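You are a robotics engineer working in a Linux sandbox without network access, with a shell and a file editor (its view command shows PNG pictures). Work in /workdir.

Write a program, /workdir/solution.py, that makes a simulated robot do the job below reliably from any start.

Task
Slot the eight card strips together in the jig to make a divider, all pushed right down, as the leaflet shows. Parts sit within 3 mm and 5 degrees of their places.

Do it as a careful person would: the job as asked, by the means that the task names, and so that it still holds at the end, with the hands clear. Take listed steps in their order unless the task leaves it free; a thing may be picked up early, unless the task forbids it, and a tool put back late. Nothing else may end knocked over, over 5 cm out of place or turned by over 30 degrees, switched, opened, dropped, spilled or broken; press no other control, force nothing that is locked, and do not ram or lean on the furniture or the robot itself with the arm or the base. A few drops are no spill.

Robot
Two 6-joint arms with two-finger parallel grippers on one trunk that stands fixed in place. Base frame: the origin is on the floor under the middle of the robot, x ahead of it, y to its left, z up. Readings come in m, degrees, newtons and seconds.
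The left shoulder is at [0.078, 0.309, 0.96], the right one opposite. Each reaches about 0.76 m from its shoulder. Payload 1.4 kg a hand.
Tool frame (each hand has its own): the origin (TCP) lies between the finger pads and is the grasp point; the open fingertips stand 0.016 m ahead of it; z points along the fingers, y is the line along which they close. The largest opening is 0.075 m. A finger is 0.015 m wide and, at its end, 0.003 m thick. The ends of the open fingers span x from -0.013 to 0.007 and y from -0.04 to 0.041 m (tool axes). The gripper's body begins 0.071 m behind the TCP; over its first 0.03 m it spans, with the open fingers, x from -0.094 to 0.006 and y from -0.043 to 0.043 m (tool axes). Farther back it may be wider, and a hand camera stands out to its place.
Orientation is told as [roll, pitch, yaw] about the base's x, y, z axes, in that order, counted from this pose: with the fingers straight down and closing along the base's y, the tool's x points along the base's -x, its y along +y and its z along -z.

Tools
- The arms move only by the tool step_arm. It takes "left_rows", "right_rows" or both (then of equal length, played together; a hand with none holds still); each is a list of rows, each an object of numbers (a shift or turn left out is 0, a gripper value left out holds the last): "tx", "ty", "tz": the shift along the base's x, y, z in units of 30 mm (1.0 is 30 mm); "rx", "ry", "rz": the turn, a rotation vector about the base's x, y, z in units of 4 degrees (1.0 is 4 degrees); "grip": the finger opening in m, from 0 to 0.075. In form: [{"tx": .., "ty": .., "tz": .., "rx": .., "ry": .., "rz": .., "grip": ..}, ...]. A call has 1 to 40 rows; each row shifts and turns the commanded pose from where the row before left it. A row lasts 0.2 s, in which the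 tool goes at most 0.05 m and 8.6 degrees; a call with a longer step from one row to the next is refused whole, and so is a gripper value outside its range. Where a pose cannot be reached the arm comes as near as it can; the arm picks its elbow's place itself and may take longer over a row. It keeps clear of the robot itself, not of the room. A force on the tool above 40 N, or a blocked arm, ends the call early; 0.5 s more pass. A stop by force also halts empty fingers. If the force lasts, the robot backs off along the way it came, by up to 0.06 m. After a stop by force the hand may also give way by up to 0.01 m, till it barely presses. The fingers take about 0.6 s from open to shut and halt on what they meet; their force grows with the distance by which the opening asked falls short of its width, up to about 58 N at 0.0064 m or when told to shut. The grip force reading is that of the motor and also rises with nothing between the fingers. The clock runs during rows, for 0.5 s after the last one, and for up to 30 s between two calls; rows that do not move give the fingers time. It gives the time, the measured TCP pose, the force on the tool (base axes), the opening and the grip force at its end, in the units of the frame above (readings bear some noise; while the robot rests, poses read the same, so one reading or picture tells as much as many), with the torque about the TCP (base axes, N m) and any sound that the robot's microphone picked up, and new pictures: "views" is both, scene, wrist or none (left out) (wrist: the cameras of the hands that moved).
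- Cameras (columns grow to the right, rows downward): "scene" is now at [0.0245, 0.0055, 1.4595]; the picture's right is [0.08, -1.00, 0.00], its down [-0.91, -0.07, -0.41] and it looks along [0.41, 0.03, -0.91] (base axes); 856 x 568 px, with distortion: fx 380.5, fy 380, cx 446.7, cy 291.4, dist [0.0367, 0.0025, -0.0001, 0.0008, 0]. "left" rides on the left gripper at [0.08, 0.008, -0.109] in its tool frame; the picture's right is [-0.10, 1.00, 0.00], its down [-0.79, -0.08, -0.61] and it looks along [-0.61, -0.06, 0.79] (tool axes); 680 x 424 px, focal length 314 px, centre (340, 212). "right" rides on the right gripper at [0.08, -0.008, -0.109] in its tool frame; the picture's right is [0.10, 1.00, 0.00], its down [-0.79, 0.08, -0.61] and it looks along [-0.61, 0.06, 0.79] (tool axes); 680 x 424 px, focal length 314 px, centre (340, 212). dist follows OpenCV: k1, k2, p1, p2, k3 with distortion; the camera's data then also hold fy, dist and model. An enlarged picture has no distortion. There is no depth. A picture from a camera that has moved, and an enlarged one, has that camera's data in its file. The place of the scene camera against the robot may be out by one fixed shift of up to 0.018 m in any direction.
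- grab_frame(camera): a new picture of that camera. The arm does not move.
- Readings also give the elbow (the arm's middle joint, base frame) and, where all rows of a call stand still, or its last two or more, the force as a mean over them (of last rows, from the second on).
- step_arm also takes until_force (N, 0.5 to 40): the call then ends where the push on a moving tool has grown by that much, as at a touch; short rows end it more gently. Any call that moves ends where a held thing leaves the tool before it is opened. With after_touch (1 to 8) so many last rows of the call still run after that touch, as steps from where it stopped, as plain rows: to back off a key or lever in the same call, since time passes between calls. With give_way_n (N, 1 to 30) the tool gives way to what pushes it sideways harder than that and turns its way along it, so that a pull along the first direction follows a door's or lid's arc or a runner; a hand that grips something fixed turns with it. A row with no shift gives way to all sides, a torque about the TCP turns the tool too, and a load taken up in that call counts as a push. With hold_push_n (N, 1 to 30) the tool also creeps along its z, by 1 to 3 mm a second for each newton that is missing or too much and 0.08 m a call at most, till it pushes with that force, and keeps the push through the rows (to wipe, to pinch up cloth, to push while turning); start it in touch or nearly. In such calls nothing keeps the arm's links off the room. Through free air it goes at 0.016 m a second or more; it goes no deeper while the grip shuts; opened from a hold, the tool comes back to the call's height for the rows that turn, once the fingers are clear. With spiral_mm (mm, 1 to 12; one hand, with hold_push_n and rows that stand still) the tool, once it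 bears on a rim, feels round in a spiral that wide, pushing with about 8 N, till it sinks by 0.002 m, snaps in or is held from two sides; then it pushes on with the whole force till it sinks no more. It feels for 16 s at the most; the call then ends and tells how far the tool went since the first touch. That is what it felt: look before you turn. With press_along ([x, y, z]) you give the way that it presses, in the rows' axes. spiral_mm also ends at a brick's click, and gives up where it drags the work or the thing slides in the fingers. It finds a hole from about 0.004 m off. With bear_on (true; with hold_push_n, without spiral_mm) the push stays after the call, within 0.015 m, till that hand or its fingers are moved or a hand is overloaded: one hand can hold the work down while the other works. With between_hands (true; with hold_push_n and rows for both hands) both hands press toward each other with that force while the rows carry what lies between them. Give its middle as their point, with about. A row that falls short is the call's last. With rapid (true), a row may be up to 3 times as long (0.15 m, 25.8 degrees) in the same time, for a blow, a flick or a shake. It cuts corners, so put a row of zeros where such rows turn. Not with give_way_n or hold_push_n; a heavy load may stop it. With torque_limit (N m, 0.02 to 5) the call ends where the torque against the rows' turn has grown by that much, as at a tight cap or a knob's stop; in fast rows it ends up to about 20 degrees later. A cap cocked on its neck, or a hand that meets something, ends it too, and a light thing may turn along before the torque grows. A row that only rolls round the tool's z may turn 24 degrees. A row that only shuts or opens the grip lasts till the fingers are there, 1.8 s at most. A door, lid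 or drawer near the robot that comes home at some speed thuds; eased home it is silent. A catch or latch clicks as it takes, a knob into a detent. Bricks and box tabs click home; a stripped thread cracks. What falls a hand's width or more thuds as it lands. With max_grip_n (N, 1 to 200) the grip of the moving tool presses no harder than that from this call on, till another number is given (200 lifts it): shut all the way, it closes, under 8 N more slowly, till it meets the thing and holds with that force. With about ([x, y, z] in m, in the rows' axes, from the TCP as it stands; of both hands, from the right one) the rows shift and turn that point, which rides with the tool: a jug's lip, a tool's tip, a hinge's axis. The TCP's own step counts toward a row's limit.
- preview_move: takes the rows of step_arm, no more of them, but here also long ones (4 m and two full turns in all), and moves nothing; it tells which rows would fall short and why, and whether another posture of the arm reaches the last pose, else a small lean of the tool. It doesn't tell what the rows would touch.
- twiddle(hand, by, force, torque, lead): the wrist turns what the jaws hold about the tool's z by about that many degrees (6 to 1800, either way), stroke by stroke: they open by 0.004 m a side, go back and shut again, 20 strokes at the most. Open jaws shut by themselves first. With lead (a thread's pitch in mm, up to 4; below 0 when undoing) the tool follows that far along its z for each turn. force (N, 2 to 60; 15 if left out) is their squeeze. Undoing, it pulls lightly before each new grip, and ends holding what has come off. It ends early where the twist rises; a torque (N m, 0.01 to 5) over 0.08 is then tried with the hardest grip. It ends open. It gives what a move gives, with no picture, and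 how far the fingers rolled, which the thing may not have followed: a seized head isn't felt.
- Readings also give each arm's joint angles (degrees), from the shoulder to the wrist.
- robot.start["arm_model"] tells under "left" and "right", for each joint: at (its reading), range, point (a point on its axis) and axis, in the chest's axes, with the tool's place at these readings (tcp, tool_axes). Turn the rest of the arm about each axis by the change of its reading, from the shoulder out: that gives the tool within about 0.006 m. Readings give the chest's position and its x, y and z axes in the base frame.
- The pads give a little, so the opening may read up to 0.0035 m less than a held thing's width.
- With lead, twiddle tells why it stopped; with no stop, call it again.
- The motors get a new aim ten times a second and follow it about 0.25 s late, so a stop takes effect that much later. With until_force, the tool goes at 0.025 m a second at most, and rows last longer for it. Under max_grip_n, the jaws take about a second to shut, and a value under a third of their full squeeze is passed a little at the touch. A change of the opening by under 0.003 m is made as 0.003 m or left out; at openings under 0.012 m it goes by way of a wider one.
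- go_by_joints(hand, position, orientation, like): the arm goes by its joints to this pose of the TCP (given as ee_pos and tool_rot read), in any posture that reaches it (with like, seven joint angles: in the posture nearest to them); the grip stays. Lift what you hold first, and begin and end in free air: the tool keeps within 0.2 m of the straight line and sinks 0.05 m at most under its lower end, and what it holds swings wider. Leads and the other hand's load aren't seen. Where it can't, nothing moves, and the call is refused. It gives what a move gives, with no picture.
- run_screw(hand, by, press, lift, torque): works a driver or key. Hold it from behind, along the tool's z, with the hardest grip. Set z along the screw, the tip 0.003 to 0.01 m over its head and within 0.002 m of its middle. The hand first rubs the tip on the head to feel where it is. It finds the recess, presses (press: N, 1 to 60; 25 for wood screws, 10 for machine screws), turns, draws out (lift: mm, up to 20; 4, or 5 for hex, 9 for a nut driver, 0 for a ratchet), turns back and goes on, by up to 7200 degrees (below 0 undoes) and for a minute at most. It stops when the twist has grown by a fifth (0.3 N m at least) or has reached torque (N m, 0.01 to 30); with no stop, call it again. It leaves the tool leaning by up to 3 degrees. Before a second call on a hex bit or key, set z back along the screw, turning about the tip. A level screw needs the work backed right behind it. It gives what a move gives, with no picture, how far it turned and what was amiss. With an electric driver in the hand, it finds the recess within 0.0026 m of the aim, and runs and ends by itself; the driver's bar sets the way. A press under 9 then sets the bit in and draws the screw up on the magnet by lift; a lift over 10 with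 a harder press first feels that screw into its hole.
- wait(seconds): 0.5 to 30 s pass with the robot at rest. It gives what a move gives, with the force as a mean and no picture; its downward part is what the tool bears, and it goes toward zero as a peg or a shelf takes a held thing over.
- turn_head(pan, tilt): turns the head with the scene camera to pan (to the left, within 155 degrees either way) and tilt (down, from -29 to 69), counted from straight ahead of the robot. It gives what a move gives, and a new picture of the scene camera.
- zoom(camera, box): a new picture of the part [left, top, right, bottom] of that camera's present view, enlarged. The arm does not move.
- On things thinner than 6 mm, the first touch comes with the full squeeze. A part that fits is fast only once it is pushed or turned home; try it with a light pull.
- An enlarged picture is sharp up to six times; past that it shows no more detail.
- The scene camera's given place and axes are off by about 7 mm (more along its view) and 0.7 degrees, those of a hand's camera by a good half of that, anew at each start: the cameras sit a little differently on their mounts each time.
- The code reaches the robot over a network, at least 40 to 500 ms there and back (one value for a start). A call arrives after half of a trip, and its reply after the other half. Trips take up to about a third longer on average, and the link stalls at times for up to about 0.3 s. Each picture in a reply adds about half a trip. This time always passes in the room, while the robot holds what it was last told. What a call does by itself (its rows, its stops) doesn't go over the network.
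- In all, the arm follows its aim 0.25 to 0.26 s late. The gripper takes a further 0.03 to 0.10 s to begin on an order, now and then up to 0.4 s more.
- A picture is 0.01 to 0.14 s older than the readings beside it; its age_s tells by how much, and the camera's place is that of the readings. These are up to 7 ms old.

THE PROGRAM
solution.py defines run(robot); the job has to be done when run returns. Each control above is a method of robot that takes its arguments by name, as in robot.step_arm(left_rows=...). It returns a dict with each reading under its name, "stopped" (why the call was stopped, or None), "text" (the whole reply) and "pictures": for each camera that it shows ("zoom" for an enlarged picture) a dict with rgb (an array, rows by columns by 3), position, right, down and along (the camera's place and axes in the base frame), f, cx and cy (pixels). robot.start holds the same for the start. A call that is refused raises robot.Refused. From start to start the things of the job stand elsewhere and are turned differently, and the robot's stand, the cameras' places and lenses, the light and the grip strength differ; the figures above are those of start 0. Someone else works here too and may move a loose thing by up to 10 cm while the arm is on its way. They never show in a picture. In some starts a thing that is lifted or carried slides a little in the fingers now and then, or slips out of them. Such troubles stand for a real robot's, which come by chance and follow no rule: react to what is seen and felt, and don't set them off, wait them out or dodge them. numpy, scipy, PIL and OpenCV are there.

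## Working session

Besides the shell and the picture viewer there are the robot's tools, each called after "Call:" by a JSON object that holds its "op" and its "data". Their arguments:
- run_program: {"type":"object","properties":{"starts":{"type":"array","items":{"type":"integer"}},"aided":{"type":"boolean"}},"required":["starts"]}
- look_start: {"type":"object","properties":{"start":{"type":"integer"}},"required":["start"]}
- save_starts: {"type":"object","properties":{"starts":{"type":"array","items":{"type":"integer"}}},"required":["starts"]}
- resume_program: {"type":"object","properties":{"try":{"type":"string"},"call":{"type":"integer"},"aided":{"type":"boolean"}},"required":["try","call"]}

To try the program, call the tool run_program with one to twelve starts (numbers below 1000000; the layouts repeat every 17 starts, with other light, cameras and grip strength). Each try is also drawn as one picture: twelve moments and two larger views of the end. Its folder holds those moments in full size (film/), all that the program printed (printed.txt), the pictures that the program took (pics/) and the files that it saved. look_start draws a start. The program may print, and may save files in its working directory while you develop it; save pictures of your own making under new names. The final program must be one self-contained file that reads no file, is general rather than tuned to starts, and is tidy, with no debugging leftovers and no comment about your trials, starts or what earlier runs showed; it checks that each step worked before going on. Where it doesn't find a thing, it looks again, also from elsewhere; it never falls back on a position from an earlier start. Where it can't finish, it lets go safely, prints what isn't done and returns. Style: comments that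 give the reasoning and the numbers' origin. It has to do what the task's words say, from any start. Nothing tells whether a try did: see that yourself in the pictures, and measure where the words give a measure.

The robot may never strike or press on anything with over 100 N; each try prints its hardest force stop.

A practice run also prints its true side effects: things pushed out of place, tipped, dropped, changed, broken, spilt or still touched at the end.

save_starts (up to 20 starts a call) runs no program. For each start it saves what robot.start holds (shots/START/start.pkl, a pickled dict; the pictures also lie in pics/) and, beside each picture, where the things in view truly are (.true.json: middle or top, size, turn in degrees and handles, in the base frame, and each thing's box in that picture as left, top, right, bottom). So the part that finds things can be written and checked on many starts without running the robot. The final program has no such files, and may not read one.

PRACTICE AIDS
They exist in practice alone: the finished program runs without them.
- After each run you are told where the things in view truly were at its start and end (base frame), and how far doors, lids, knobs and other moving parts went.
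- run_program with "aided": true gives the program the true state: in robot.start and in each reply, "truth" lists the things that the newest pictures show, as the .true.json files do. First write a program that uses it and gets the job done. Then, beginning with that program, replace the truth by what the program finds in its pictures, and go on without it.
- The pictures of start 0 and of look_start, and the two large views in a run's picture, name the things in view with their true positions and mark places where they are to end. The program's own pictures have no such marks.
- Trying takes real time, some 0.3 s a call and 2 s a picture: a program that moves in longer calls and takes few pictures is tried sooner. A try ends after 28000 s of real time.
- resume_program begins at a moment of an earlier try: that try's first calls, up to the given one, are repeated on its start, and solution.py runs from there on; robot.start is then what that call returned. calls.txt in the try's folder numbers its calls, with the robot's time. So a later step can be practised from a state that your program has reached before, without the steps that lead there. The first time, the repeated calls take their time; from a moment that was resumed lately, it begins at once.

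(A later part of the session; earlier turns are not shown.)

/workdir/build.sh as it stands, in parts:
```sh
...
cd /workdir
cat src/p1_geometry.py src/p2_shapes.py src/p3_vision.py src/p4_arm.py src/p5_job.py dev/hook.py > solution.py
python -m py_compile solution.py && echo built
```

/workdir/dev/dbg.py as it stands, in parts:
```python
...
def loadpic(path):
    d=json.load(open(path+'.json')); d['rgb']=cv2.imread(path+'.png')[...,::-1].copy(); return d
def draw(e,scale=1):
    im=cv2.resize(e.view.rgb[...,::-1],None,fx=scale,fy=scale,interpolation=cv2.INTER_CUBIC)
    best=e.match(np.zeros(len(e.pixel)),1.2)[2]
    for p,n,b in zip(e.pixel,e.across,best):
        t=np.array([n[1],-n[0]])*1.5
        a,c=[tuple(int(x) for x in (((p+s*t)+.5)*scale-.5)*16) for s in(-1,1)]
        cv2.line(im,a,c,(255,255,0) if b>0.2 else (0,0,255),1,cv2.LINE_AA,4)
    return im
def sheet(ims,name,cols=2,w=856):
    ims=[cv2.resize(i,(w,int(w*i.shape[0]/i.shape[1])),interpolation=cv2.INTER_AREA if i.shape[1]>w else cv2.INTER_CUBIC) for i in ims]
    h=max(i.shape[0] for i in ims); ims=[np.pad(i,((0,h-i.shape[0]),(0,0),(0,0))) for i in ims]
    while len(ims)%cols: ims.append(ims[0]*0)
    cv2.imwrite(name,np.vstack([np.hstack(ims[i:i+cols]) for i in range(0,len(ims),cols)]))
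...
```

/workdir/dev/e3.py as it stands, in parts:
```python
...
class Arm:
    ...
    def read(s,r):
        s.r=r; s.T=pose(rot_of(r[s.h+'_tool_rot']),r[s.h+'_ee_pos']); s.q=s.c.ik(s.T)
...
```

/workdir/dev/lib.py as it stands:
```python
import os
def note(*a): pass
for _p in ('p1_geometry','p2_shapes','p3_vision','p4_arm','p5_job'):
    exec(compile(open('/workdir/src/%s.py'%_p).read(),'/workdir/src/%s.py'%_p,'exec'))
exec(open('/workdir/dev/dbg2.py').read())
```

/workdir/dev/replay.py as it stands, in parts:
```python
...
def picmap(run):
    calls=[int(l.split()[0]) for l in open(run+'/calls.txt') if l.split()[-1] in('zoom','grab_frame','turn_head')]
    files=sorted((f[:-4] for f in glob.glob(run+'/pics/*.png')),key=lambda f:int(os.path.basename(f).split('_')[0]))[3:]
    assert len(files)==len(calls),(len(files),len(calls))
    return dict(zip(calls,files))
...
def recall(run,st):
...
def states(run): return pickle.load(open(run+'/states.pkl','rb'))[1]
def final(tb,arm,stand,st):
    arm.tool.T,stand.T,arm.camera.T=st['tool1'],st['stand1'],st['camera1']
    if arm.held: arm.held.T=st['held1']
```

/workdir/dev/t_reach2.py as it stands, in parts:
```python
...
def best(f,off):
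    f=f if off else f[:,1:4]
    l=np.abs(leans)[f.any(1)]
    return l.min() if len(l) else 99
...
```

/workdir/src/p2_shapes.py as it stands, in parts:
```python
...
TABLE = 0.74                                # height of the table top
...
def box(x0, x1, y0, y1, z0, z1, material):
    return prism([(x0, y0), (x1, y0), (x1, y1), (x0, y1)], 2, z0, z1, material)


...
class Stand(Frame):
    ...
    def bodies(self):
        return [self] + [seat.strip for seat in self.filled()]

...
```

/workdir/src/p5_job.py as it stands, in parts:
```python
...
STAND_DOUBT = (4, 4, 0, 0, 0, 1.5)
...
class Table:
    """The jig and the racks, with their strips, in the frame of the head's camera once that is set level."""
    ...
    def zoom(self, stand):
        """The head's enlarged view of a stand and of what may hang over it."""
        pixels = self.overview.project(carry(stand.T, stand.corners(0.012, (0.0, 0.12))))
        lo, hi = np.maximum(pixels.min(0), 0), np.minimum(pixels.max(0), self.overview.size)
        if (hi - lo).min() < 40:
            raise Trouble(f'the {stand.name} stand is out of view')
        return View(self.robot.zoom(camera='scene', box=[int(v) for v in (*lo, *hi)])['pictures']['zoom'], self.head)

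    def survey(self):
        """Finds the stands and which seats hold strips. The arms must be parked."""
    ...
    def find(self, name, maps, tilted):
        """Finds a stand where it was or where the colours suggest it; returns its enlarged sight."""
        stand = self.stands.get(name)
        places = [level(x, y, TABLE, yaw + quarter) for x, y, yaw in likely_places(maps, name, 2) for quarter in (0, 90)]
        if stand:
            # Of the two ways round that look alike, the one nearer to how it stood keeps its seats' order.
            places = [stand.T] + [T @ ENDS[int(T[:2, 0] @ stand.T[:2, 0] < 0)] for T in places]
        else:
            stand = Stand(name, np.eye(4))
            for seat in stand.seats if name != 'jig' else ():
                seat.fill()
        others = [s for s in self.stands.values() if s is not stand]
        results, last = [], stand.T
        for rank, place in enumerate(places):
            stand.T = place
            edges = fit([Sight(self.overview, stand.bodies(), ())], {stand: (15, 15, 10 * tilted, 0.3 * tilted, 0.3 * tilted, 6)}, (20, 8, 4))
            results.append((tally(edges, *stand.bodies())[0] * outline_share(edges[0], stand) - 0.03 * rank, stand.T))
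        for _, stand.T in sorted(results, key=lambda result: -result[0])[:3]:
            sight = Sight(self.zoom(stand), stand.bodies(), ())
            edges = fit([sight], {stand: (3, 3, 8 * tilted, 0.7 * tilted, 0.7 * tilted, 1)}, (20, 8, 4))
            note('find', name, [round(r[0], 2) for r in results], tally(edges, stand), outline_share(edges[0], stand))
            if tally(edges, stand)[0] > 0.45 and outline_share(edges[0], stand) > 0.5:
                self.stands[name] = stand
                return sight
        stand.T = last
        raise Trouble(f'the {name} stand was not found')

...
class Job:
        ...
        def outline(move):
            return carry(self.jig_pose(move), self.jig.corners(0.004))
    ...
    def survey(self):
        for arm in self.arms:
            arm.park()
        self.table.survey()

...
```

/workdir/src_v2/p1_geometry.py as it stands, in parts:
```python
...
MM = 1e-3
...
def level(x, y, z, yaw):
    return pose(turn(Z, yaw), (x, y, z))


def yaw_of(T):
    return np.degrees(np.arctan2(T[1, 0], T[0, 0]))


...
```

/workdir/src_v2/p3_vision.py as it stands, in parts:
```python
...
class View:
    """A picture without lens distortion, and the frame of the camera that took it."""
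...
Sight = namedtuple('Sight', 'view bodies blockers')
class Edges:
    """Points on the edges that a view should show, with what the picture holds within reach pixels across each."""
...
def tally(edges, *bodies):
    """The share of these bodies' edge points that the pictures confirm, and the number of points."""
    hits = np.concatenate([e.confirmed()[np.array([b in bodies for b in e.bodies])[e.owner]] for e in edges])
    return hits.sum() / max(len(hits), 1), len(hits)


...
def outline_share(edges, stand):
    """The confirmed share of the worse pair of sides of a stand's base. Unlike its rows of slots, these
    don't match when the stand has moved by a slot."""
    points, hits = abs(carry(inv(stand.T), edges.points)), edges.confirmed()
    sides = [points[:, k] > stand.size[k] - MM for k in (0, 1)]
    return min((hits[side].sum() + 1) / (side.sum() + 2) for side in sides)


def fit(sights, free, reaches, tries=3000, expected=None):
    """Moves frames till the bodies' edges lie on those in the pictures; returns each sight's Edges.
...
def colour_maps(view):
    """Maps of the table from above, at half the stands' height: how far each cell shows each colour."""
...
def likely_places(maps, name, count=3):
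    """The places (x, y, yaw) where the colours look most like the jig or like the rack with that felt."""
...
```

View /workdir/start0/pics/000_scene.png

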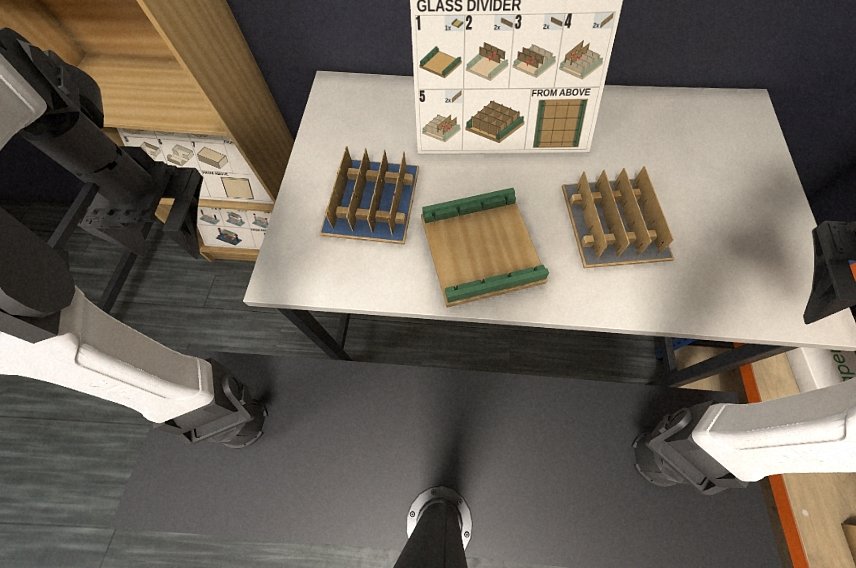

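```bash
cd /workdir && ls runs/015_start21 runs/015_start24 | head -40; cat dev/dbg2.py; grep -h "find\|survey\|census\|TROUBLE\|LOST" runs/015_start{18,24,28,29,33}/log.txt | cut -c1-200 | head -80
```

```text
runs/015_start21:
calls.txt
film
film.png
fits
log.txt
pics
printed.txt
solution.py
states.pkl

runs/015_start24:
calls.txt
film
film.png
fits
log.txt
pics
printed.txt
solution.py
states.pkl
import json, pickle, time, os, sys
np.set_printoptions(precision=2,suppress=True,linewidth=170)
def loadpic(path):
    d=json.load(open(path+'.json')); d['rgb']=cv2.imread(path+'.png')[...,::-1].copy(); return d
def draw(e,scale=1):
    im=cv2.resize(e.view.rgb[...,::-1],None,fx=scale,fy=scale,interpolation=cv2.INTER_CUBIC)
    for p,n,b in zip(e.pixel,e.across,e.confirmed()):
        t=np.array([n[1],-n[0]])*1.5
        a,c=[tuple(int(x) for x in (((p+s*t)+.5)*scale-.5)*16) for s in(-1,1)]
        cv2.line(im,a,c,(255,255,0) if b else (0,0,255),1,cv2.LINE_AA,4)
    return im
def sheet(ims,name,cols=2,w=856):
    ims=[cv2.resize(i,(w,int(w*i.shape[0]/i.shape[1])),interpolation=cv2.INTER_AREA if i.shape[1]>w else cv2.INTER_CUBIC) for i in ims]
    h=max(i.shape[0] for i in ims); ims=[np.pad(i,((0,h-i.shape[0]),(0,0),(0,0))) for i in ims]
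    while len(ims)%cols: ims.append(ims[0]*0)
    cv2.imwrite(name,np.vstack([np.hstack(ims[i:i+cols]) for i in range(0,len(ims),cols)]))
def show(T):
    d=untwist(T) if np.ndim(T)==2 else T
    return ' '.join('%.1f'%x for x in np.r_[d[:3]*1e3,np.degrees(d[3:])])
[4 11] find jig [np.float64(0.73), np.float64(-0.0), np.float64(-0.01), np.float64(-0.04)] (np.float64(0.860248447204969), 966) 0.6335078534031413
[5 11] find blue [np.float64(0.56), np.float64(0.05), np.float64(-0.05), np.float64(-0.08)] (np.float64(0.9940740740740741), 675) 0.993421052631579
[6 11] find grey [np.float64(0.56), np.float64(0.1), np.float64(-0.03), np.float64(-0.09)] (np.float64(0.9892307692307692), 650) 0.989247311827957
[6 11] census jig ['0.07', '0.03', '0.05', '0.05', '0.34', '0.00', '0.00', '0.39']
[6 11] census blue ['0.94', '0.93', '0.92', '0.89']
[6 11] census grey ['0.99', '0.98', '0.98', '1.00']
[6 11] survey jig [450.1,-26.8] 87.1 0.86; blue [392.6,256.6] 4.6 0.95; grey [483.4,-298.9] 157.3 0.99;
[45 108] LOST 9 0.84(773) o0.18
[45 108] TROUBLE the jig stand is not where it was
[50 118] find jig [np.float64(0.82), np.float64(0.79), np.float64(0.09), np.float64(-0.06), np.float64(-0.11)] (np.float64(0.861271676300578), 865) 0.17857142857142858
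[51 118] find jig [np.float64(0.82), np.float64(0.79), np.float64(0.09), np.float64(-0.06), np.float64(-0.11)] (np.float64(0.8614318706697459), 866) 0.16071428571428573
[52 118] find jig [np.float64(0.82), np.float64(0.79), np.float64(0.09), np.float64(-0.06), np.float64(-0.11)] (np.float64(0.19404761904761905), 840) 0.358695652173913
[52 118] TROUBLE the jig stand was not found
[54 118] find jig [np.float64(0.82), np.float64(0.79), np.float64(0.1), np.float64(-0.07), np.float64(-0.11)] (np.float64(0.8601156069364162), 865) 0.16071428571428573
[55 118] find jig [np.float64(0.82), np.float64(0.79), np.float64(0.1), np.float64(-0.07), np.float64(-0.11)] (np.float64(0.859122401847575), 866) 0.16071428571428573
[56 118] find jig [np.float64(0.82), np.float64(0.79), np.float64(0.1), np.float64(-0.07), np.float64(-0.11)] (np.float64(0.19019836639439908), 857) 0.33695652173913043
[56 118] TROUBLE the jig stand was not found
[58 118] find jig [np.float64(0.85), np.float64(0.82), np.float64(0.09), np.float64(-0.07), np.float64(-0.11)] (np.float64(0.8625866050808314), 866) 0.16071428571428573
[59 118] find jig [np.float64(0.85), np.float64(0.82), np.float64(0.09), np.float64(-0.07), np.float64(-0.11)] (np.float64(0.8614318706697459), 866) 0.16071428571428573
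[60 118] find jig [np.float64(0.85), np.float64(0.82), np.float64(0.09), np.float64(-0.07), np.float64(-0.11)] (np.float64(0.19166666666666668), 840) 0.358695652173913
[60 118] TROUBLE the jig stand was not found
[62 118] find jig [np.float64(0.85), np.float64(0.82), np.float64(0.09), np.float64(-0.07), np.float64(-0.11)] (np.float64(0.861271676300578), 865) 0.17857142857142858
[63 118] find jig [np.float64(0.85), np.float64(0.82), np.float64(0.09), np.float64(-0.07), np.float64(-0.11)] (np.float64(0.8614318706697459), 866) 0.16071428571428573
[64 118] find jig [np.float64(0.85), np.float64(0.82), np.float64(0.09), np.float64(-0.07), np.float64(-0.11)] (np.float64(0.1966626936829559), 839) 0.358695652173913
[64 118] TROUBLE the jig stand was not found
[66 118] find jig [np.float64(0.82), np.float64(0.79), np.float64(0.08), np.float64(-0.07), np.float64(-0.11)] (np.float64(0.8635838150289017), 865) 0.16071428571428573
[67 118] find jig [np.float64(0.82), np.float64(0.79), np.float64(0.08), np.float64(-0.07), np.float64(-0.11)] (np.float64(0.8635838150289017), 865) 0.17857142857142858
[68 118] find jig [np.float64(0.82), np.float64(0.79), np.float64(0.08), np.float64(-0.07), np.float64(-0.11)] (np.float64(0.1876484560570071), 842) 0.34782608695652173
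[68 118] TROUBLE the jig stand was not found
[3 4] find jig [np.float64(0.91), np.float64(0.26), np.float64(-0.01), np.float64(-0.07)] (np.float64(0.8710337768679631), 977) 0.5607476635514018
[4 4] find blue [np.float64(0.24), np.float64(0.07), np.float64(0.46), np.float64(0.08)] (np.float64(0.9757009345794393), 535) 0.9741379310344828
[5 4] find grey [np.float64(0.48), np.float64(0.16), np.float64(-0.04), np.float64(-0.07)] (np.float64(0.9810964083175804), 529) 0.9741379310344828
[5 4] census jig ['0.02', '0.00', '0.01', '0.01', '0.07', '0.00', '0.00', '0.31']
[5 4] census blue ['0.79', '0.82', '0.86', '0.85']
[5 4] census grey ['1.00', '0.99', '0.99', '1.00']
[5 4] survey jig [517.6,98.8] 77.9 0.87; blue [577.5,-179.1] 13.7 0.89; grey [577.5,-179.0] 13.7 0.99;
[11 20] TROUBLE the left arm cannot reach both the rack and the seat
[14 30] find jig [np.float64(0.89), np.float64(0.86), np.float64(0.08), np.float64(-0.05), np.float64(-0.09)] (np.float64(0.8760245901639344), 976) 0.5887850467289719
[15 30] find blue [np.float64(0.75), np.float64(0.64), np.float64(0.09), np.float64(0.66), np.float64(0.06)] (np.float64(0.9734848484848485), 528) 0.9739130434782609
[16 30] find grey [np.float64(0.74), np.float64(0.71), np.float64(0.1), np.float64(-0.08), np.float64(-0.1)] (np.float64(0.982725527831094), 521) 0.9824561403508771
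[16 30] census jig ['0.02', '0.00', '0.02', '0.03', '0.07', '0.00', '0.00', '0.30']
[16 30] census blue ['0.79', '0.80', '0.86', '0.83']
[16 30] census grey ['0.99', '1.00', '0.99', '1.00']
[16 30] survey jig [517.6,98.8] 77.9 0.88; blue [577.4,-179.1] 13.7 0.89; grey [577.4,-179.1] 13.7 0.99;
[82 177] LOST 17 0.82(510) o0.33
[82 177] TROUBLE the blue stand is not where it was
[87 187] find jig [np.float64(0.57), np.float64(0.54), np.float64(0.15), np.float64(-0.07), np.float64(-0.12)] (np.float64(0.9694002447980417), 817) 0.9607843137254902
[88 187] find blue [np.float64(0.77), np.float64(0.58), np.float64(-0.02), np.float64(-0.09), np.float64(-0.11)] (np.float64(0.972027972027972), 572) 0.9478260869565217
[89 187] find grey [np.float64(0.65), np.float64(0.62), np.float64(0.08), np.float64(-0.09), np.float64(-0.1)] (np.float64(0.9769230769230769), 520) 0.956140350877193
[89 187] census jig ['0.66', '0.09', '0.02', '0.03', '0.07', '0.00', '0.00', '0.31']
[89 187] census blue ['0.77', '0.04', '0.86', '0.82']
[89 187] census grey ['1.00', '0.03', '0.99', '0.95']
[89 187] survey jig [495.0,96.9] 57.9 0.92; blue [577.4,-179.0] 13.7 0.90; grey [577.4,-179.0] 13.7 0.98;
[96 204] LOST 19 0.81(452) o0.33
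[96 204] TROUBLE the blue stand is not where it was
[101 214] find jig [np.float64(0.57), np.float64(0.54), np.float64(0.17), np.float64(-0.07), np.float64(-0.11)] (np.float64(0.9694002447980417), 817) 0.9509803921568627
[102 214] find blue [np.float64(0.79), np.float64(0.59), np.float64(-0.05), np.float64(-0.07), np.float64(-0.11)] (np.float64(0.9737762237762237), 572) 0.9652173913043478
[103 214] find grey [np.float64(0.83), np.float64(0.8), np.float64(0.09), np.float64(-0.09), np.float64(-0.11)] (np.float64(0.9734982332155477), 566) 0.9385964912280702
[103 214] census jig ['0.64', '0.14', '0.03', '0.05', '0.06', '0.00', '0.00', '0.29']
[103 214] census blue ['0.76', '0.04', '0.86', '0.81']
[103 214] census grey ['0.99', '0.01', '0.99', '0.97']
[103 214] survey jig [495.0,96.9] 57.9 0.91; blue [577.4,-179.0] 13.7 0.90; grey [577.4,-179.0] 13.7 0.98;
[103 214] TROUBLE the left arm cannot reach both the rack and the seat
[105 214] find jig [np.float64(0.67), np.float64(0.64), np.float64(0.14), np.float64(-0.07), np.float64(-0.11)] (np.float64(0.9718482252141983), 817) 0.9607843137254902
[106 214] find blue [np.float64(0.76), np.float64(0.58), np.float64(0.01), np.float64(-0.06), np.float64(-0.11)] (np.float64(0.9736842105263158), 570) 0.9736842105263158
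[107 214] find grey [np.float64(0.73), np.float64(0.7), np.float64(0.07), np.float64(-0.08), np.float64(-0.11)] (np.float64(0.9769911504424779), 565) 0.9473684210526315
[107 214] census jig ['0.66', '0.14', '0.03', '0.05', '0.07', '0.00', '0.01', '0.33']
[107 214] census blue ['0.76', '0.04', '0.86', '0.79']
[107 214] census grey ['0.99', '0.01', '0.99', '0.95']
[107 214] survey jig [495.0,96.9] 57.9 0.92; blue [577.4,-179.0] 13.7 0.90; grey [577.4,-179.0] 13.7 0.98;
[107 214] TROUBLE the left arm cannot reach both the rack and the seat
[109 214] find jig [np.float64(0.62), np.float64(0.59), np.float64(0.17), np.float64(-0.07), np.float64(-0.11)] (np.float64(0.9681762545899633), 817) 0.9509803921568627
[110 214] find blue [np.float64(0.77), np.float64(0.58), np.float64(0.07), np.float64(-0.07), np.float64(-0.11)] (np.float64(0.9736842105263158), 570) 0.9478260869565217
[111 214] find grey [np.float64(0.79), np.float64(0.76), np.float64(0.08), np.float64(-0.08), np.float64(-0.1)] (np.float64(0.9769503546099291), 564) 0.9473684210526315
[111 214] census jig ['0.66', '0.08', '0.01', '0.03', '0.04', '0.00', '0.00', '0.31']
[111 214] census blue ['0.77', '0.03', '0.85', '0.79']
[111 214] census grey ['0.99', '0.03', '0.99', '0.92']
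[111 214] survey jig [495.0,96.9] 57.9 0.92; blue [577.4,-178.9] 13.7 0.90; grey [577.4,-179.0] 13.7 0.97;
[111 214] TROUBLE the left arm cannot reach both the rack and the seat
[3 7] find jig [np.float64(0.68), np.float64(0.01), np.float64(-0.02), np.float64(-0.08)] (np.float64(0.8642117376294591), 869) 0.5118110236220472
```

```bash
cd /workdir && head -12 runs/015_start24/calls.txt; ls runs/015_start24/pics | head -20; cat runs/015_start24/pics/003_*.json; echo; cat runs/015_start24/pics/004_*.json; echo; python - <<'E'
import pickle
s=pickle.load(open('runs/015_start24/states.pkl','rb'))[1]
for x in s[0]['truth']: print(x)
E
```

```text
1 2.9 s step_arm
2 4.2 s turn_head
3 5.1 s zoom
4 6.1 s zoom
5 7.1 s zoom
6 14.7 s step_arm
7 14.9 s grab_frame
8 15.2 s zoom
9 20.4 s step_arm
10 20.6 s grab_frame
11 21.0 s zoom
12 29.6 s step_arm
000_left.json
000_left.png
000_right.json
000_right.png
000_scene.json
000_scene.png
002_scene.json
002_scene.png
003_zoom.json
003_zoom.png
004_zoom.json
004_zoom.png
005_zoom.json
005_zoom.png
008_left.json
008_left.png
009_zoom.json
009_zoom.png
012_left.json
012_left.png
{"position": [0.0369, 0.0001, 1.4699], "right": [0.0012, -1.0, 0.0], "down": [-0.8472, -0.001, -0.5313], "along": [0.5313, 0.0006, -0.8472], "f": 1548.4, "cx": 643.7, "cy": 373.0, "age_s": 0.022}
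{"position": [0.0369, 0.0001, 1.4699], "right": [0.0012, -1.0, 0.0], "down": [-0.8472, -0.001, -0.5313], "along": [0.5313, 0.0006, -0.8472], "f": 1631.4, "cx": 56.0, "cy": 473.7, "age_s": 0.033}
{'name': 'divider jig', 'centre': [0.509, 0.102, 0.763], 'size': [0.228, 0.216, 0.046], 'yaw': 78.0, 'tilt': 0, 'foot_top_z': [0.74, 0.786]}
{'name': 'divider strip', 'centre': [0.52, 0.421, 0.777], 'size': [0.191, 0.002, 0.056], 'yaw': 2.0, 'tilt': 0, 'foot_top_z': [0.749, 0.805]}
{'name': 'divider strip', 'centre': [0.522, 0.377, 0.777], 'size': [0.191, 0.002, 0.056], 'yaw': 2.0, 'tilt': 0, 'foot_top_z': [0.749, 0.805]}
{'name': 'divider strip', 'centre': [0.524, 0.333, 0.777], 'size': [0.191, 0.002, 0.056], 'yaw': 2.0, 'tilt': 0, 'foot_top_z': [0.749, 0.805]}
{'name': 'divider strip', 'centre': [0.526, 0.289, 0.777], 'size': [0.191, 0.002, 0.056], 'yaw': 2.0, 'tilt': 0, 'foot_top_z': [0.749, 0.805]}
{'name': 'divider strip', 'centre': [0.552, -0.112, 0.777], 'size': [0.191, 0.002, 0.056], 'yaw': 14.0, 'tilt': 180, 'foot_top_z': [0.749, 0.805]}
{'name': 'divider strip', 'centre': [0.562, -0.154, 0.777], 'size': [0.191, 0.002, 0.056], 'yaw': 14.0, 'tilt': 180, 'foot_top_z': [0.749, 0.805]}
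{'name': 'divider strip', 'centre': [0.573, -0.197, 0.777], 'size': [0.191, 0.002, 0.056], 'yaw': 14.0, 'tilt': 180, 'foot_top_z': [0.749, 0.805]}
{'name': 'divider strip', 'centre': [0.583, -0.24, 0.777], 'size': [0.191, 0.002, 0.056], 'yaw': 14.0, 'tilt': 180, 'foot_top_z': [0.749, 0.805]}
{'name': 'blue strip rack', 'centre': [0.523, 0.355, 0.754], 'size': [0.19, 0.22, 0.029], 'yaw': -88.0, 'tilt': 0, 'foot_top_z': [0.74, 0.769]}
{'name': 'grey strip rack', 'centre': [0.567, -0.176, 0.754], 'size': [0.19, 0.22, 0.029], 'yaw': -76.0, 'tilt': 0, 'foot_top_z': [0.74, 0.769]}
{'name': 'divider leaflet', 'centre': [0.863, 0.153, 0.873], 'size': [0.42, 0.193, 0.265], 'yaw': -97.0, 'tilt': 0, 'foot_top_z': [0.74, 1.005]}
{'name': 'large taped parcel', 'centre': [0.35, -0.83, 0.829], 'size': [0.169, 0.224, 0.063], 'yaw': -2.0, 'tilt': 0, 'foot_top_z': [0.798, 0.861]}
```

```bash
cd /workdir && cat > dev/surveys.py <<'E'
# all saved surveys: (run, overview file, following zoom files, first?) and a robot that replays them
exec(open('/workdir/dev/replay.py').read())
def surveys(run):
    pm=picmap(run); calls=sorted(pm); out=[]
    for c in calls:
        if pm[c].endswith('scene'):
            z=[]; k=c+1
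            while k in pm and pm[k].endswith('zoom'): z.append(pm[k]); k+=1
            out.append((c,pm[c],z))
    return out
class Head:
    def __init__(s,scene,zooms): s.scene=loadpic(scene); s.zooms=[loadpic(z) for z in zooms]; s.made=0; s.n=0
    def turn_head(s,**k): return {'pictures':{'scene':s.scene}}
    grab_frame=turn_head
    def zoom(s,camera,box):
        s.n+=1; p=s.scene; best=(0,None)
        for z in s.zooms:
            k=p['f']/z['f']; h,w=z['rgb'].shape[:2]
            b=np.array([p['cx']-z['cx']*k,p['cy']-z['cy']*k,p['cx']+(w-z['cx'])*k,p['cy']+(h-z['cy'])*k])
            o=np.prod(np.clip(np.minimum(b[2:],box[2:])-np.maximum(b[:2],box[:2]),0,None))/np.prod(np.subtract(box[2:],box[:2]))
            if o>best[0]: best=(o,z)
        if best[0]>.75: return {'pictures':{'zoom':best[1]}}
        s.made+=1; v=View(p,None); k=min(856/(box[2]-box[0]),568/(box[3]-box[1])*1.5)
        rgb=cv2.resize(v.rgb[box[1]:box[3],box[0]:box[2]],None,fx=k,fy=k,interpolation=cv2.INTER_CUBIC)
        return {'pictures':{'zoom':dict(p,rgb=rgb,f=p['f']*k,cx=(p['cx']-box[0])*k,cy=(p['cy']-box[1])*k,dist=None)}}
E
cat > dev/t_sur.py <<'E'
exec(open('/workdir/dev/surveys.py').read())
V=int(os.environ.get('V',1))
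def note(w,*a):
    if w=='find' and V: print('    find',*['%.2f'%x if isinstance(x,float) else x for x in a])
    if w=='census' and V: print('    census',a[0],*a[1])
    if w=='survey': sheet([draw(e) for e in a[0]],'view/sur_%s_%d.jpg'%(run.split('/')[-1],c),3,640)
for run in sys.argv[1:]:
    tb=None; S=surveys(run); seen=set()
    if len(S)>3: S=S[:2]+S[-1:]
    for c,scene,zooms in S:
        r=Head(scene,zooms); t=time.process_time()
        if tb is None: tb=Table(r)
        tb.robot=r
        try: tb.survey(); res=' '.join('%s %.0f %.0f %.0f %s;'%(n,*s.T[:2,3]*1e3,yaw_of(s.T),''.join('x' if t.strip else '.' for t in s.seats)) for n,s in tb.stands.items())
        except Trouble as x: res='TROUBLE %s'%x
        print(run,c,res,'zooms',r.n,'made',r.made,'cpu %.1f'%(time.process_time()-t),flush=True)
E
export OMP_NUM_THREADS=1; python - <<'E'
import re
s=open('src/p5_job.py').read()
s=s.replace("note('find', name, [round(r[0], 2) for r in results], tally(edges, stand), outline_share(edges[0], stand))","note('find', name, ' '.join('%.2f' % r[0] for r in results), tally(edges, stand)[0], outline_share(edges[0], stand))")
open('src/p5_job.py','w').write(s)
E
(python dev/t_sur.py runs/015_start{18,24,28} > /tmp/a.txt 2>&1 & python dev/t_sur.py runs/015_start{29,33,27} > /tmp/b.txt 2>&1; wait); cat /tmp/a.txt /tmp/b.txt
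```

```text
    find jig 0.71 0.01 -0.01 -0.08 0.92 0.79
    find blue 0.78 0.04 -0.05 -0.09 0.99 0.99
    find grey 0.56 0.11 -0.05 -0.08 0.97 0.99
    census jig 0.06 0.04 0.04 0.05 0.38 0.00 0.00 0.40
    census blue 0.94 0.96 0.95 0.87
    census grey 0.98 0.99 1.00 1.00
runs/015_start18 3 jig 450 -27 87 ........; blue 392 257 5 xxxx; grey 483 -299 157 xxxx; zooms 3 made 0 cpu 3.7
    find jig 0.04 0.82 0.10 -0.07 -0.11 0.81 0.18
    find jig 0.04 0.82 0.10 -0.07 -0.11 0.25 0.36
    find jig 0.04 0.82 0.10 -0.07 -0.11 0.08 0.08
runs/015_start18 49 TROUBLE the jig stand was not found zooms 3 made 0 cpu 0.7
    find jig 0.05 0.83 0.10 -0.07 -0.11 0.81 0.18
    find jig 0.05 0.83 0.10 -0.07 -0.11 0.25 0.36
    find jig 0.05 0.83 0.10 -0.07 -0.11 0.08 0.06
runs/015_start18 65 TROUBLE the jig stand was not found zooms 3 made 0 cpu 0.7
    find jig 0.89 0.31 -0.02 -0.06 0.93 0.66
    find blue 0.70 0.13 0.66 0.10 0.45 0.56
    find grey 0.74 0.17 -0.04 -0.09 0.98 0.97
    census jig 0.01 0.00 0.01 0.00 0.02 0.00 0.00 0.27
    census blue 0.36 0.38 0.35 0.40
    census grey 0.99 0.99 0.99 1.00
runs/015_start24 2 jig 518 99 78 ........; blue 532 352 3 ...x; grey 578 -179 14 xxxx; zooms 3 made 1 cpu 3.8
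    find jig 0.88 0.85 0.11 -0.05 -0.10 0.93 0.65
    find blue 0.62 0.59 0.06 0.47 0.02 0.36 0.53
    find blue 0.62 0.59 0.06 0.47 0.02 0.35 0.53
    find blue 0.62 0.59 0.06 0.47 0.02 0.70 0.79
    find grey 0.85 0.82 0.14 -0.06 -0.12 0.98 0.97
    census jig 0.01 0.01 0.00 0.00 0.04 0.00 0.00 0.26
    census blue 0.87 0.87 0.89 0.87
    census grey 0.99 1.00 0.99 0.99
runs/015_start24 13 jig 518 99 78 ........; blue 578 -179 14 xxxx; grey 578 -179 14 xxxx; zooms 5 made 2 cpu 3.7
    find jig 0.49 0.54 0.22 -0.06 -0.12 0.87 0.75
    find blue 0.72 0.62 0.09 -0.08 -0.11 0.98 0.98
    find grey 0.70 0.67 0.10 -0.08 -0.12 0.98 0.96
    census jig 0.64 0.04 0.02 0.02 0.01 0.01 0.00 0.33
    census blue 0.85 0.05 0.87 0.82
    census grey 0.99 0.01 0.99 0.97
runs/015_start24 108 jig 495 97 58 x.......; blue 578 -179 14 x.xx; grey 578 -179 14 x.xx; zooms 3 made 0 cpu 3.8
    find jig 0.62 0.05 -0.02 -0.06 0.93 0.94
    find blue 0.60 0.10 0.66 0.06 0.97 0.97
    find grey 0.73 0.10 0.09 0.45 0.98 0.98
    census jig 0.08 0.08 0.07 0.03 0.05 0.00 0.00 0.29
    census blue 0.76 0.79 0.81 0.81
    census grey 0.97 0.96 1.00 0.98
runs/015_start28 2 jig 456 71 8 ........; blue 440 -195 17 xxxx; grey 440 -195 17 xxxx; zooms 3 made 0 cpu 3.7
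    find jig 0.59 0.56 0.02 -0.07 -0.09 0.94 0.93
    find blue 0.76 0.59 0.07 0.67 0.04 0.97 0.96
    find grey 0.82 0.79 0.04 -0.06 0.44 0.98 0.97
    census jig 0.07 0.06 0.07 0.04 0.05 0.00 0.00 0.27
    census blue 0.77 0.80 0.81 0.82
    census grey 0.96 0.96 1.00 0.99
runs/015_start28 30 jig 456 71 8 ........; blue 440 -195 17 xxxx; grey 440 -195 17 xxxx; zooms 3 made 0 cpu 3.6
    find jig 0.61 0.58 0.02 -0.07 -0.09 0.95 0.93
    find blue 0.77 0.59 0.07 0.68 0.05 0.97 0.97
    find grey 0.83 0.80 0.04 -0.06 0.44 0.98 0.98
    census jig 0.07 0.05 0.06 0.03 0.06 0.00 0.00 0.28
    census blue 0.76 0.79 0.82 0.82
    census grey 0.96 0.96 1.00 1.00
runs/015_start28 89 jig 456 71 8 ........; blue 440 -195 17 xxxx; grey 440 -195 17 xxxx; zooms 3 made 0 cpu 3.6
    find jig 0.49 0.16 -0.01 -0.08 0.92 0.83
    find blue 0.58 0.08 0.40 0.04 0.17 0.06
    find blue 0.58 0.08 0.40 0.04 0.19 0.03
    find blue 0.58 0.08 0.40 0.04 0.20 0.12
runs/015_start29 3 TROUBLE the blue stand was not found zooms 4 made 3 cpu 1.7
    find jig 0.46 0.43 0.14 -0.04 -0.11 0.93 0.89
    find blue 0.42 0.01 0.26 0.02 0.12 0.04
    find blue 0.42 0.01 0.26 0.02 0.17 0.02
    find blue 0.42 0.01 0.26 0.02 0.15 0.07
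runs/015_start29 7 TROUBLE the blue stand was not found zooms 4 made 3 cpu 1.7
    find jig 0.46 0.43 0.13 -0.04 -0.11 0.92 0.87
    find blue 0.38 0.01 0.31 0.02 0.13 0.07
    find blue 0.38 0.01 0.31 0.02 0.17 0.02
    find blue 0.38 0.01 0.31 0.02 0.16 0.07
runs/015_start29 23 TROUBLE the blue stand was not found zooms 4 made 3 cpu 1.8
    find jig 0.57 0.14 -0.04 -0.07 0.93 0.97
    find blue 0.53 0.03 -0.03 -0.08 0.99 0.99
    find grey 0.58 0.13 -0.04 -0.06 0.98 0.97
    census jig 0.01 0.04 0.05 0.05 0.34 0.00 0.00 0.04
    census blue 0.97 0.95 0.94 0.93
    census grey 0.99 1.00 1.00 0.99
runs/015_start33 3 jig 560 -63 160 ........; blue 532 234 5 xxxx; grey 582 -337 169 xxxx; zooms 3 made 0 cpu 3.8
    find jig 0.52 0.49 0.20 0.04 -0.07 0.96 0.94
    find blue 0.52 0.53 0.05 -0.06 -0.11 0.99 0.99
    find grey 0.61 0.58 0.12 -0.05 -0.12 0.98 0.97
    census jig 0.02 0.03 0.06 0.05 0.31 0.00 0.00 0.04
    census blue 0.97 0.94 0.94 0.93
    census grey 0.99 0.99 1.00 0.99
runs/015_start33 35 jig 560 -63 160 ........; blue 532 234 5 xxxx; grey 582 -337 169 xxxx; zooms 3 made 0 cpu 3.6
    find jig 0.05 0.19 -0.03 -0.08 -0.11 0.59 0.58
    find blue 0.39 0.36 0.08 -0.02 -0.11 0.32 0.25
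    find blue 0.39 0.36 0.08 -0.02 -0.11 0.33 0.25
    find blue 0.39 0.36 0.08 -0.02 -0.11 0.30 0.17
runs/015_start33 352 TROUBLE the blue stand was not found zooms 4 made 3 cpu 1.9
    find jig 0.62 0.30 -0.01 -0.06 0.96 0.95
    find blue 0.64 0.10 -0.03 -0.02 0.99 0.99
    find grey 0.69 -0.01 -0.05 -0.09 0.97 0.99
    census jig 0.21 0.02 0.03 0.03 0.08 0.00 0.00 0.11
    census blue 0.93 0.95 0.98 0.95
    census grey 0.98 1.00 1.00 0.99
runs/015_start27 3 jig 503 93 170 ........; blue 514 345 9 xxxx; grey 453 -219 165 xxxx; zooms 3 made 0 cpu 3.8
    find jig 0.72 0.69 0.23 0.04 -0.09 0.96 0.96
    find blue 0.64 0.64 0.08 -0.05 -0.05 1.00 0.99
    find grey 0.70 0.67 -0.05 -0.08 -0.12 0.96 0.99
    census jig 0.21 0.03 0.03 0.03 0.08 0.00 0.00 0.11
    census blue 0.94 0.97 0.97 0.97
    census grey 0.98 1.00 1.00 0.99
runs/015_start27 30 jig 503 93 170 ........; blue 514 345 9 xxxx; grey 453 -219 165 xxxx; zooms 3 made 0 cpu 3.5
    find jig 0.05 0.28 0.10 -0.05 -0.05 0.82 0.76
    find blue 0.40 0.39 0.04 -0.08 -0.10 0.99 0.99
    find grey 0.60 0.57 -0.04 -0.08 -0.10 0.97 0.99
    census jig 0.98 0.97 0.95 0.95 0.30 0.05 0.04 0.06
    census blue 0.04 0.02 0.03 0.20
    census grey 0.99 0.99 1.00 0.08
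runs/015_start27 205 jig 478 76 150 xxxx....; blue 514 345 9 ....; grey 453 -219 165 xxx.; zooms 3 made 0 cpu 3.6
```

```bash
cd /workdir && cat > dev/t_sur2.py <<'E'
exec(open('/workdir/dev/surveys.py').read())
ims=[]
for run,c in (('runs/015_start18',49),('runs/015_start24',2),('runs/015_start28',2),('runs/015_start29',3),('runs/015_start33',352),('runs/015_start27',205)):
    s=[x for x in surveys(run) if x[0]==c][0]
    im=cv2.imread(s[1]+'.png'); ims.append(im[60:460])
sheet(ims,'view/s.jpg',2,856)
E
python dev/t_sur2.py
```

```text
(no output)
```

View /workdir/view/s.jpg

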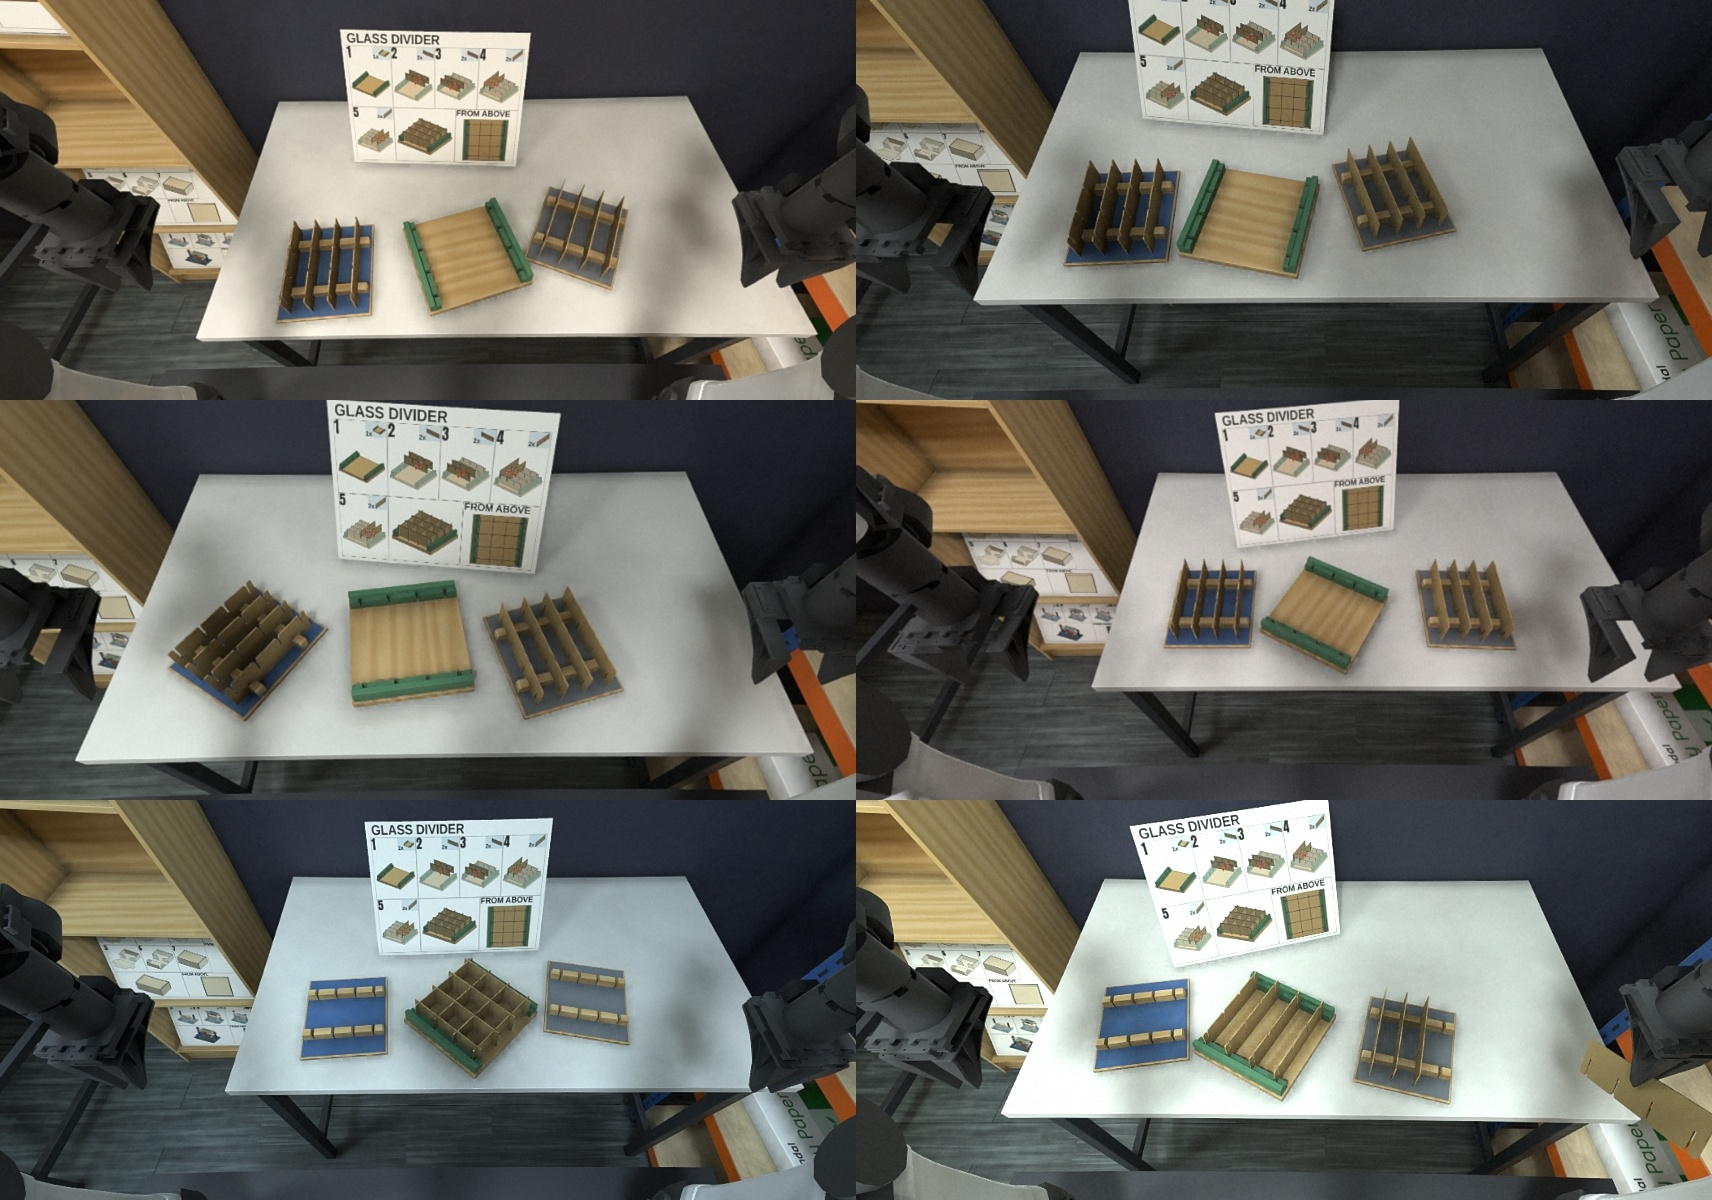

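```bash
cd /workdir && sed -i 's/k=min(856\/(box\[2\]-box\[0\]),568\/(box\[3\]-box\[1\])\*1.5)/k=1.5/' dev/surveys.py && cat > dev/t_sur3.py <<'E'
exec(open('/workdir/dev/surveys.py').read())
run='runs/015_start18'; S=surveys(run); tb=Table(Head(*S[0][1:])); tb.survey()
ims=[]
st=tb.stands['jig']; e=Edges(Sight(tb.zoom(st),st.bodies(),())); ims.append(draw(e))
tb.robot=Head(*S[1][1:]); st.T=level(.425,-.03,TABLE,105)
tb.overview=View(tb.robot.scene,tb.head); maps=colour_maps(tb.overview); print(likely_places(maps,'jig',1))
x,y,a=likely_places(maps,'jig',1)[0]; st.T=level(x,y,TABLE,a)
fit([Sight(tb.overview,st.bodies(),())],{st:(15,15,0,0,0,6)},(20,8,4))
e,=fit([Sight(tb.zoom(st),st.bodies(),())],{st:(3,3,0,0,0,1)},(20,8,4)); ims.append(draw(e)); print(outline_share(e,st))
sheet(ims,'view/s.jpg',2,856)
E
python dev/t_sur3.py
```

```text
[(np.float64(0.4249999999999998), np.float64(-0.03999999999999937), np.int64(110))]
0.18181818181818182
```

View /workdir/view/s.jpg

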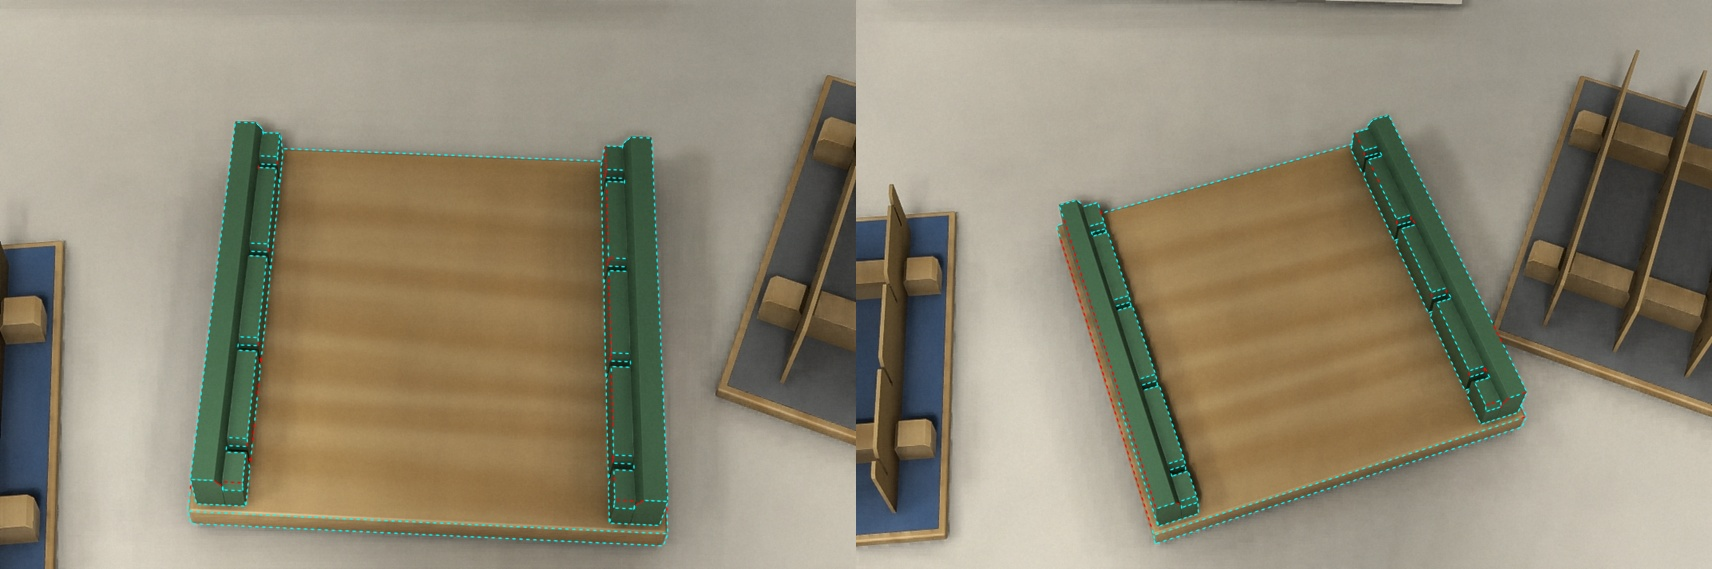

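```bash
cd /workdir && python - <<'E'
s=open('src/p3_vision.py').read()
s=s.replace('''    """The confirmed share of the worse pair of sides of a stand's base. Unlike its rows of slots, these
    don't match when the stand has moved by a slot."""''','''    """The confirmed share of the edges along the worse pair of a stand's sides. Unlike its rows of slots,
    these don't match when the stand has moved by a slot."""''')
s=s.replace("sides = [points[:, k] > stand.size[k] - MM for k in (0, 1)]","sides = [points[:, k] > stand.size[k] - 5 * MM for k in (0, 1)]")
open('src/p3_vision.py','w').write(s)
E
cat > dev/t_out.py <<'E'
exec(open('/workdir/dev/replay.py').read())
rng=np.random.default_rng(0); P=[]; N=[]
for run in sys.argv[1:]:
    for st in states(run)[::3]:
        if 'stand1' not in st: continue
        tb,arm,stand,_,_=recall(run,st); final(tb,arm,stand,st); head=tb.zoom(stand); T=stand.T
        held=[arm.held] if arm.held else []; others=[s for s in tb.stands.values() if s is not stand]
        sight=Sight(head,stand.bodies(),arm.fingers+held+arm.outline()+others)
        for neg in (0,1):
            a=rng.uniform(0,6.28); r=rng.uniform(.015,.1)
            stand.T=T@(level(r*np.cos(a),r*np.sin(a),0,rng.normal()*5*rng.integers(2)) if neg else np.eye(4))
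            e,=fit([sight],{stand:STAND_DOUBT},(30,8)); off=np.linalg.norm((stand.T-T)[:2,3])*1e3
            row=(outline_share(e,stand),*tally([e],*stand.bodies()),off,run,st['n'],stand.name)
            (P if off<4 else N).append(row)
            if not neg and off>=4: print('drift',row)
P.sort(); N.sort(reverse=True)
print(len(P),len(N))
for r in P[:12]: print('pos %.2f %.2f %d %.1f'%r[:4],*r[4:])
for r in N[:12]: print('neg %.2f %.2f %d %.1f'%r[:4],*r[4:])
E
export OMP_NUM_THREADS=1; (python dev/t_out.py runs/015_start{18,21,22,23,24,25} runs/013_start{12,2} > /tmp/a.txt 2>&1 & python dev/t_out.py runs/015_start{26,27,28,32,33} runs/013_start{4,5,8} > /tmp/b.txt 2>&1; wait); cat /tmp/a.txt /tmp/b.txt
```

```text
141 125
pos 0.67 0.89 576 0.3 runs/015_start24 16 blue
pos 0.67 0.90 618 0.2 runs/015_start24 4 blue
pos 0.74 0.90 942 0.1 runs/015_start22 37 jig
pos 0.83 0.90 636 0.0 runs/015_start24 1 jig
pos 0.84 0.87 575 0.1 runs/015_start25 73 jig
pos 0.86 0.53 1095 0.2 runs/013_start2 37 jig
pos 0.86 0.89 307 0.3 runs/015_start22 31 jig
pos 0.88 0.90 304 0.2 runs/015_start23 10 jig
pos 0.89 0.92 419 0.1 runs/015_start23 64 jig
pos 0.89 0.81 975 0.0 runs/013_start2 46 jig
pos 0.90 0.93 580 0.2 runs/015_start22 7 jig
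pos 0.91 0.83 1051 0.1 runs/013_start2 34 jig
neg 0.48 0.26 1017 87.4 runs/015_start21 79 jig
neg 0.44 0.34 716 30.1 runs/015_start25 31 blue
neg 0.43 0.52 579 40.4 runs/015_start23 46 jig
neg 0.42 0.46 785 31.3 runs/015_start21 58 grey
neg 0.40 0.28 800 77.4 runs/013_start2 52 jig
neg 0.36 0.34 524 10.9 runs/015_start21 1 jig
neg 0.36 0.31 772 31.4 runs/015_start25 10 blue
neg 0.35 0.49 645 11.3 runs/013_start2 25 jig
neg 0.34 0.56 1279 55.1 runs/013_start2 79 jig
neg 0.31 0.31 312 25.7 runs/015_start25 7 jig
neg 0.28 0.37 615 25.3 runs/015_start22 7 jig
neg 0.27 0.40 633 11.3 runs/015_start22 16 jig
158 136
pos 0.60 0.89 425 0.1 runs/015_start28 13 jig
pos 0.60 0.90 429 0.1 runs/015_start28 16 jig
pos 0.62 0.89 435 0.1 runs/015_start28 7 jig
pos 0.72 0.86 650 0.1 runs/015_start33 73 jig
pos 0.74 0.89 713 0.1 runs/015_start33 70 jig
pos 0.77 0.89 817 0.3 runs/015_start33 64 jig
pos 0.77 0.90 1023 0.3 runs/015_start33 58 jig
pos 0.79 0.72 1081 0.3 runs/015_start33 49 jig
pos 0.79 0.88 539 0.1 runs/015_start32 1 jig
pos 0.82 0.93 1018 0.0 runs/015_start33 46 jig
pos 0.83 0.76 904 0.1 runs/015_start33 55 jig
pos 0.84 0.90 582 0.1 runs/015_start33 19 jig
neg 0.47 0.49 1120 58.2 runs/015_start33 4 blue
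neg 0.41 0.60 517 8.4 runs/013_start4 1 jig
neg 0.36 0.22 373 68.2 runs/015_start33 67 grey
neg 0.35 0.50 644 30.0 runs/015_start26 37 blue
neg 0.34 0.43 1150 27.8 runs/015_start26 67 jig
neg 0.30 0.39 557 25.9 runs/015_start27 28 jig
neg 0.29 0.43 922 41.3 runs/013_start8 43 jig
neg 0.28 0.19 374 63.9 runs/015_start33 37 blue
neg 0.26 0.46 1056 110.2 runs/015_start27 43 jig
neg 0.25 0.49 505 13.4 runs/015_start27 37 jig
neg 0.25 0.41 796 30.2 runs/015_start26 64 grey
neg 0.24 0.23 384 49.3 runs/015_start33 73 jig
```

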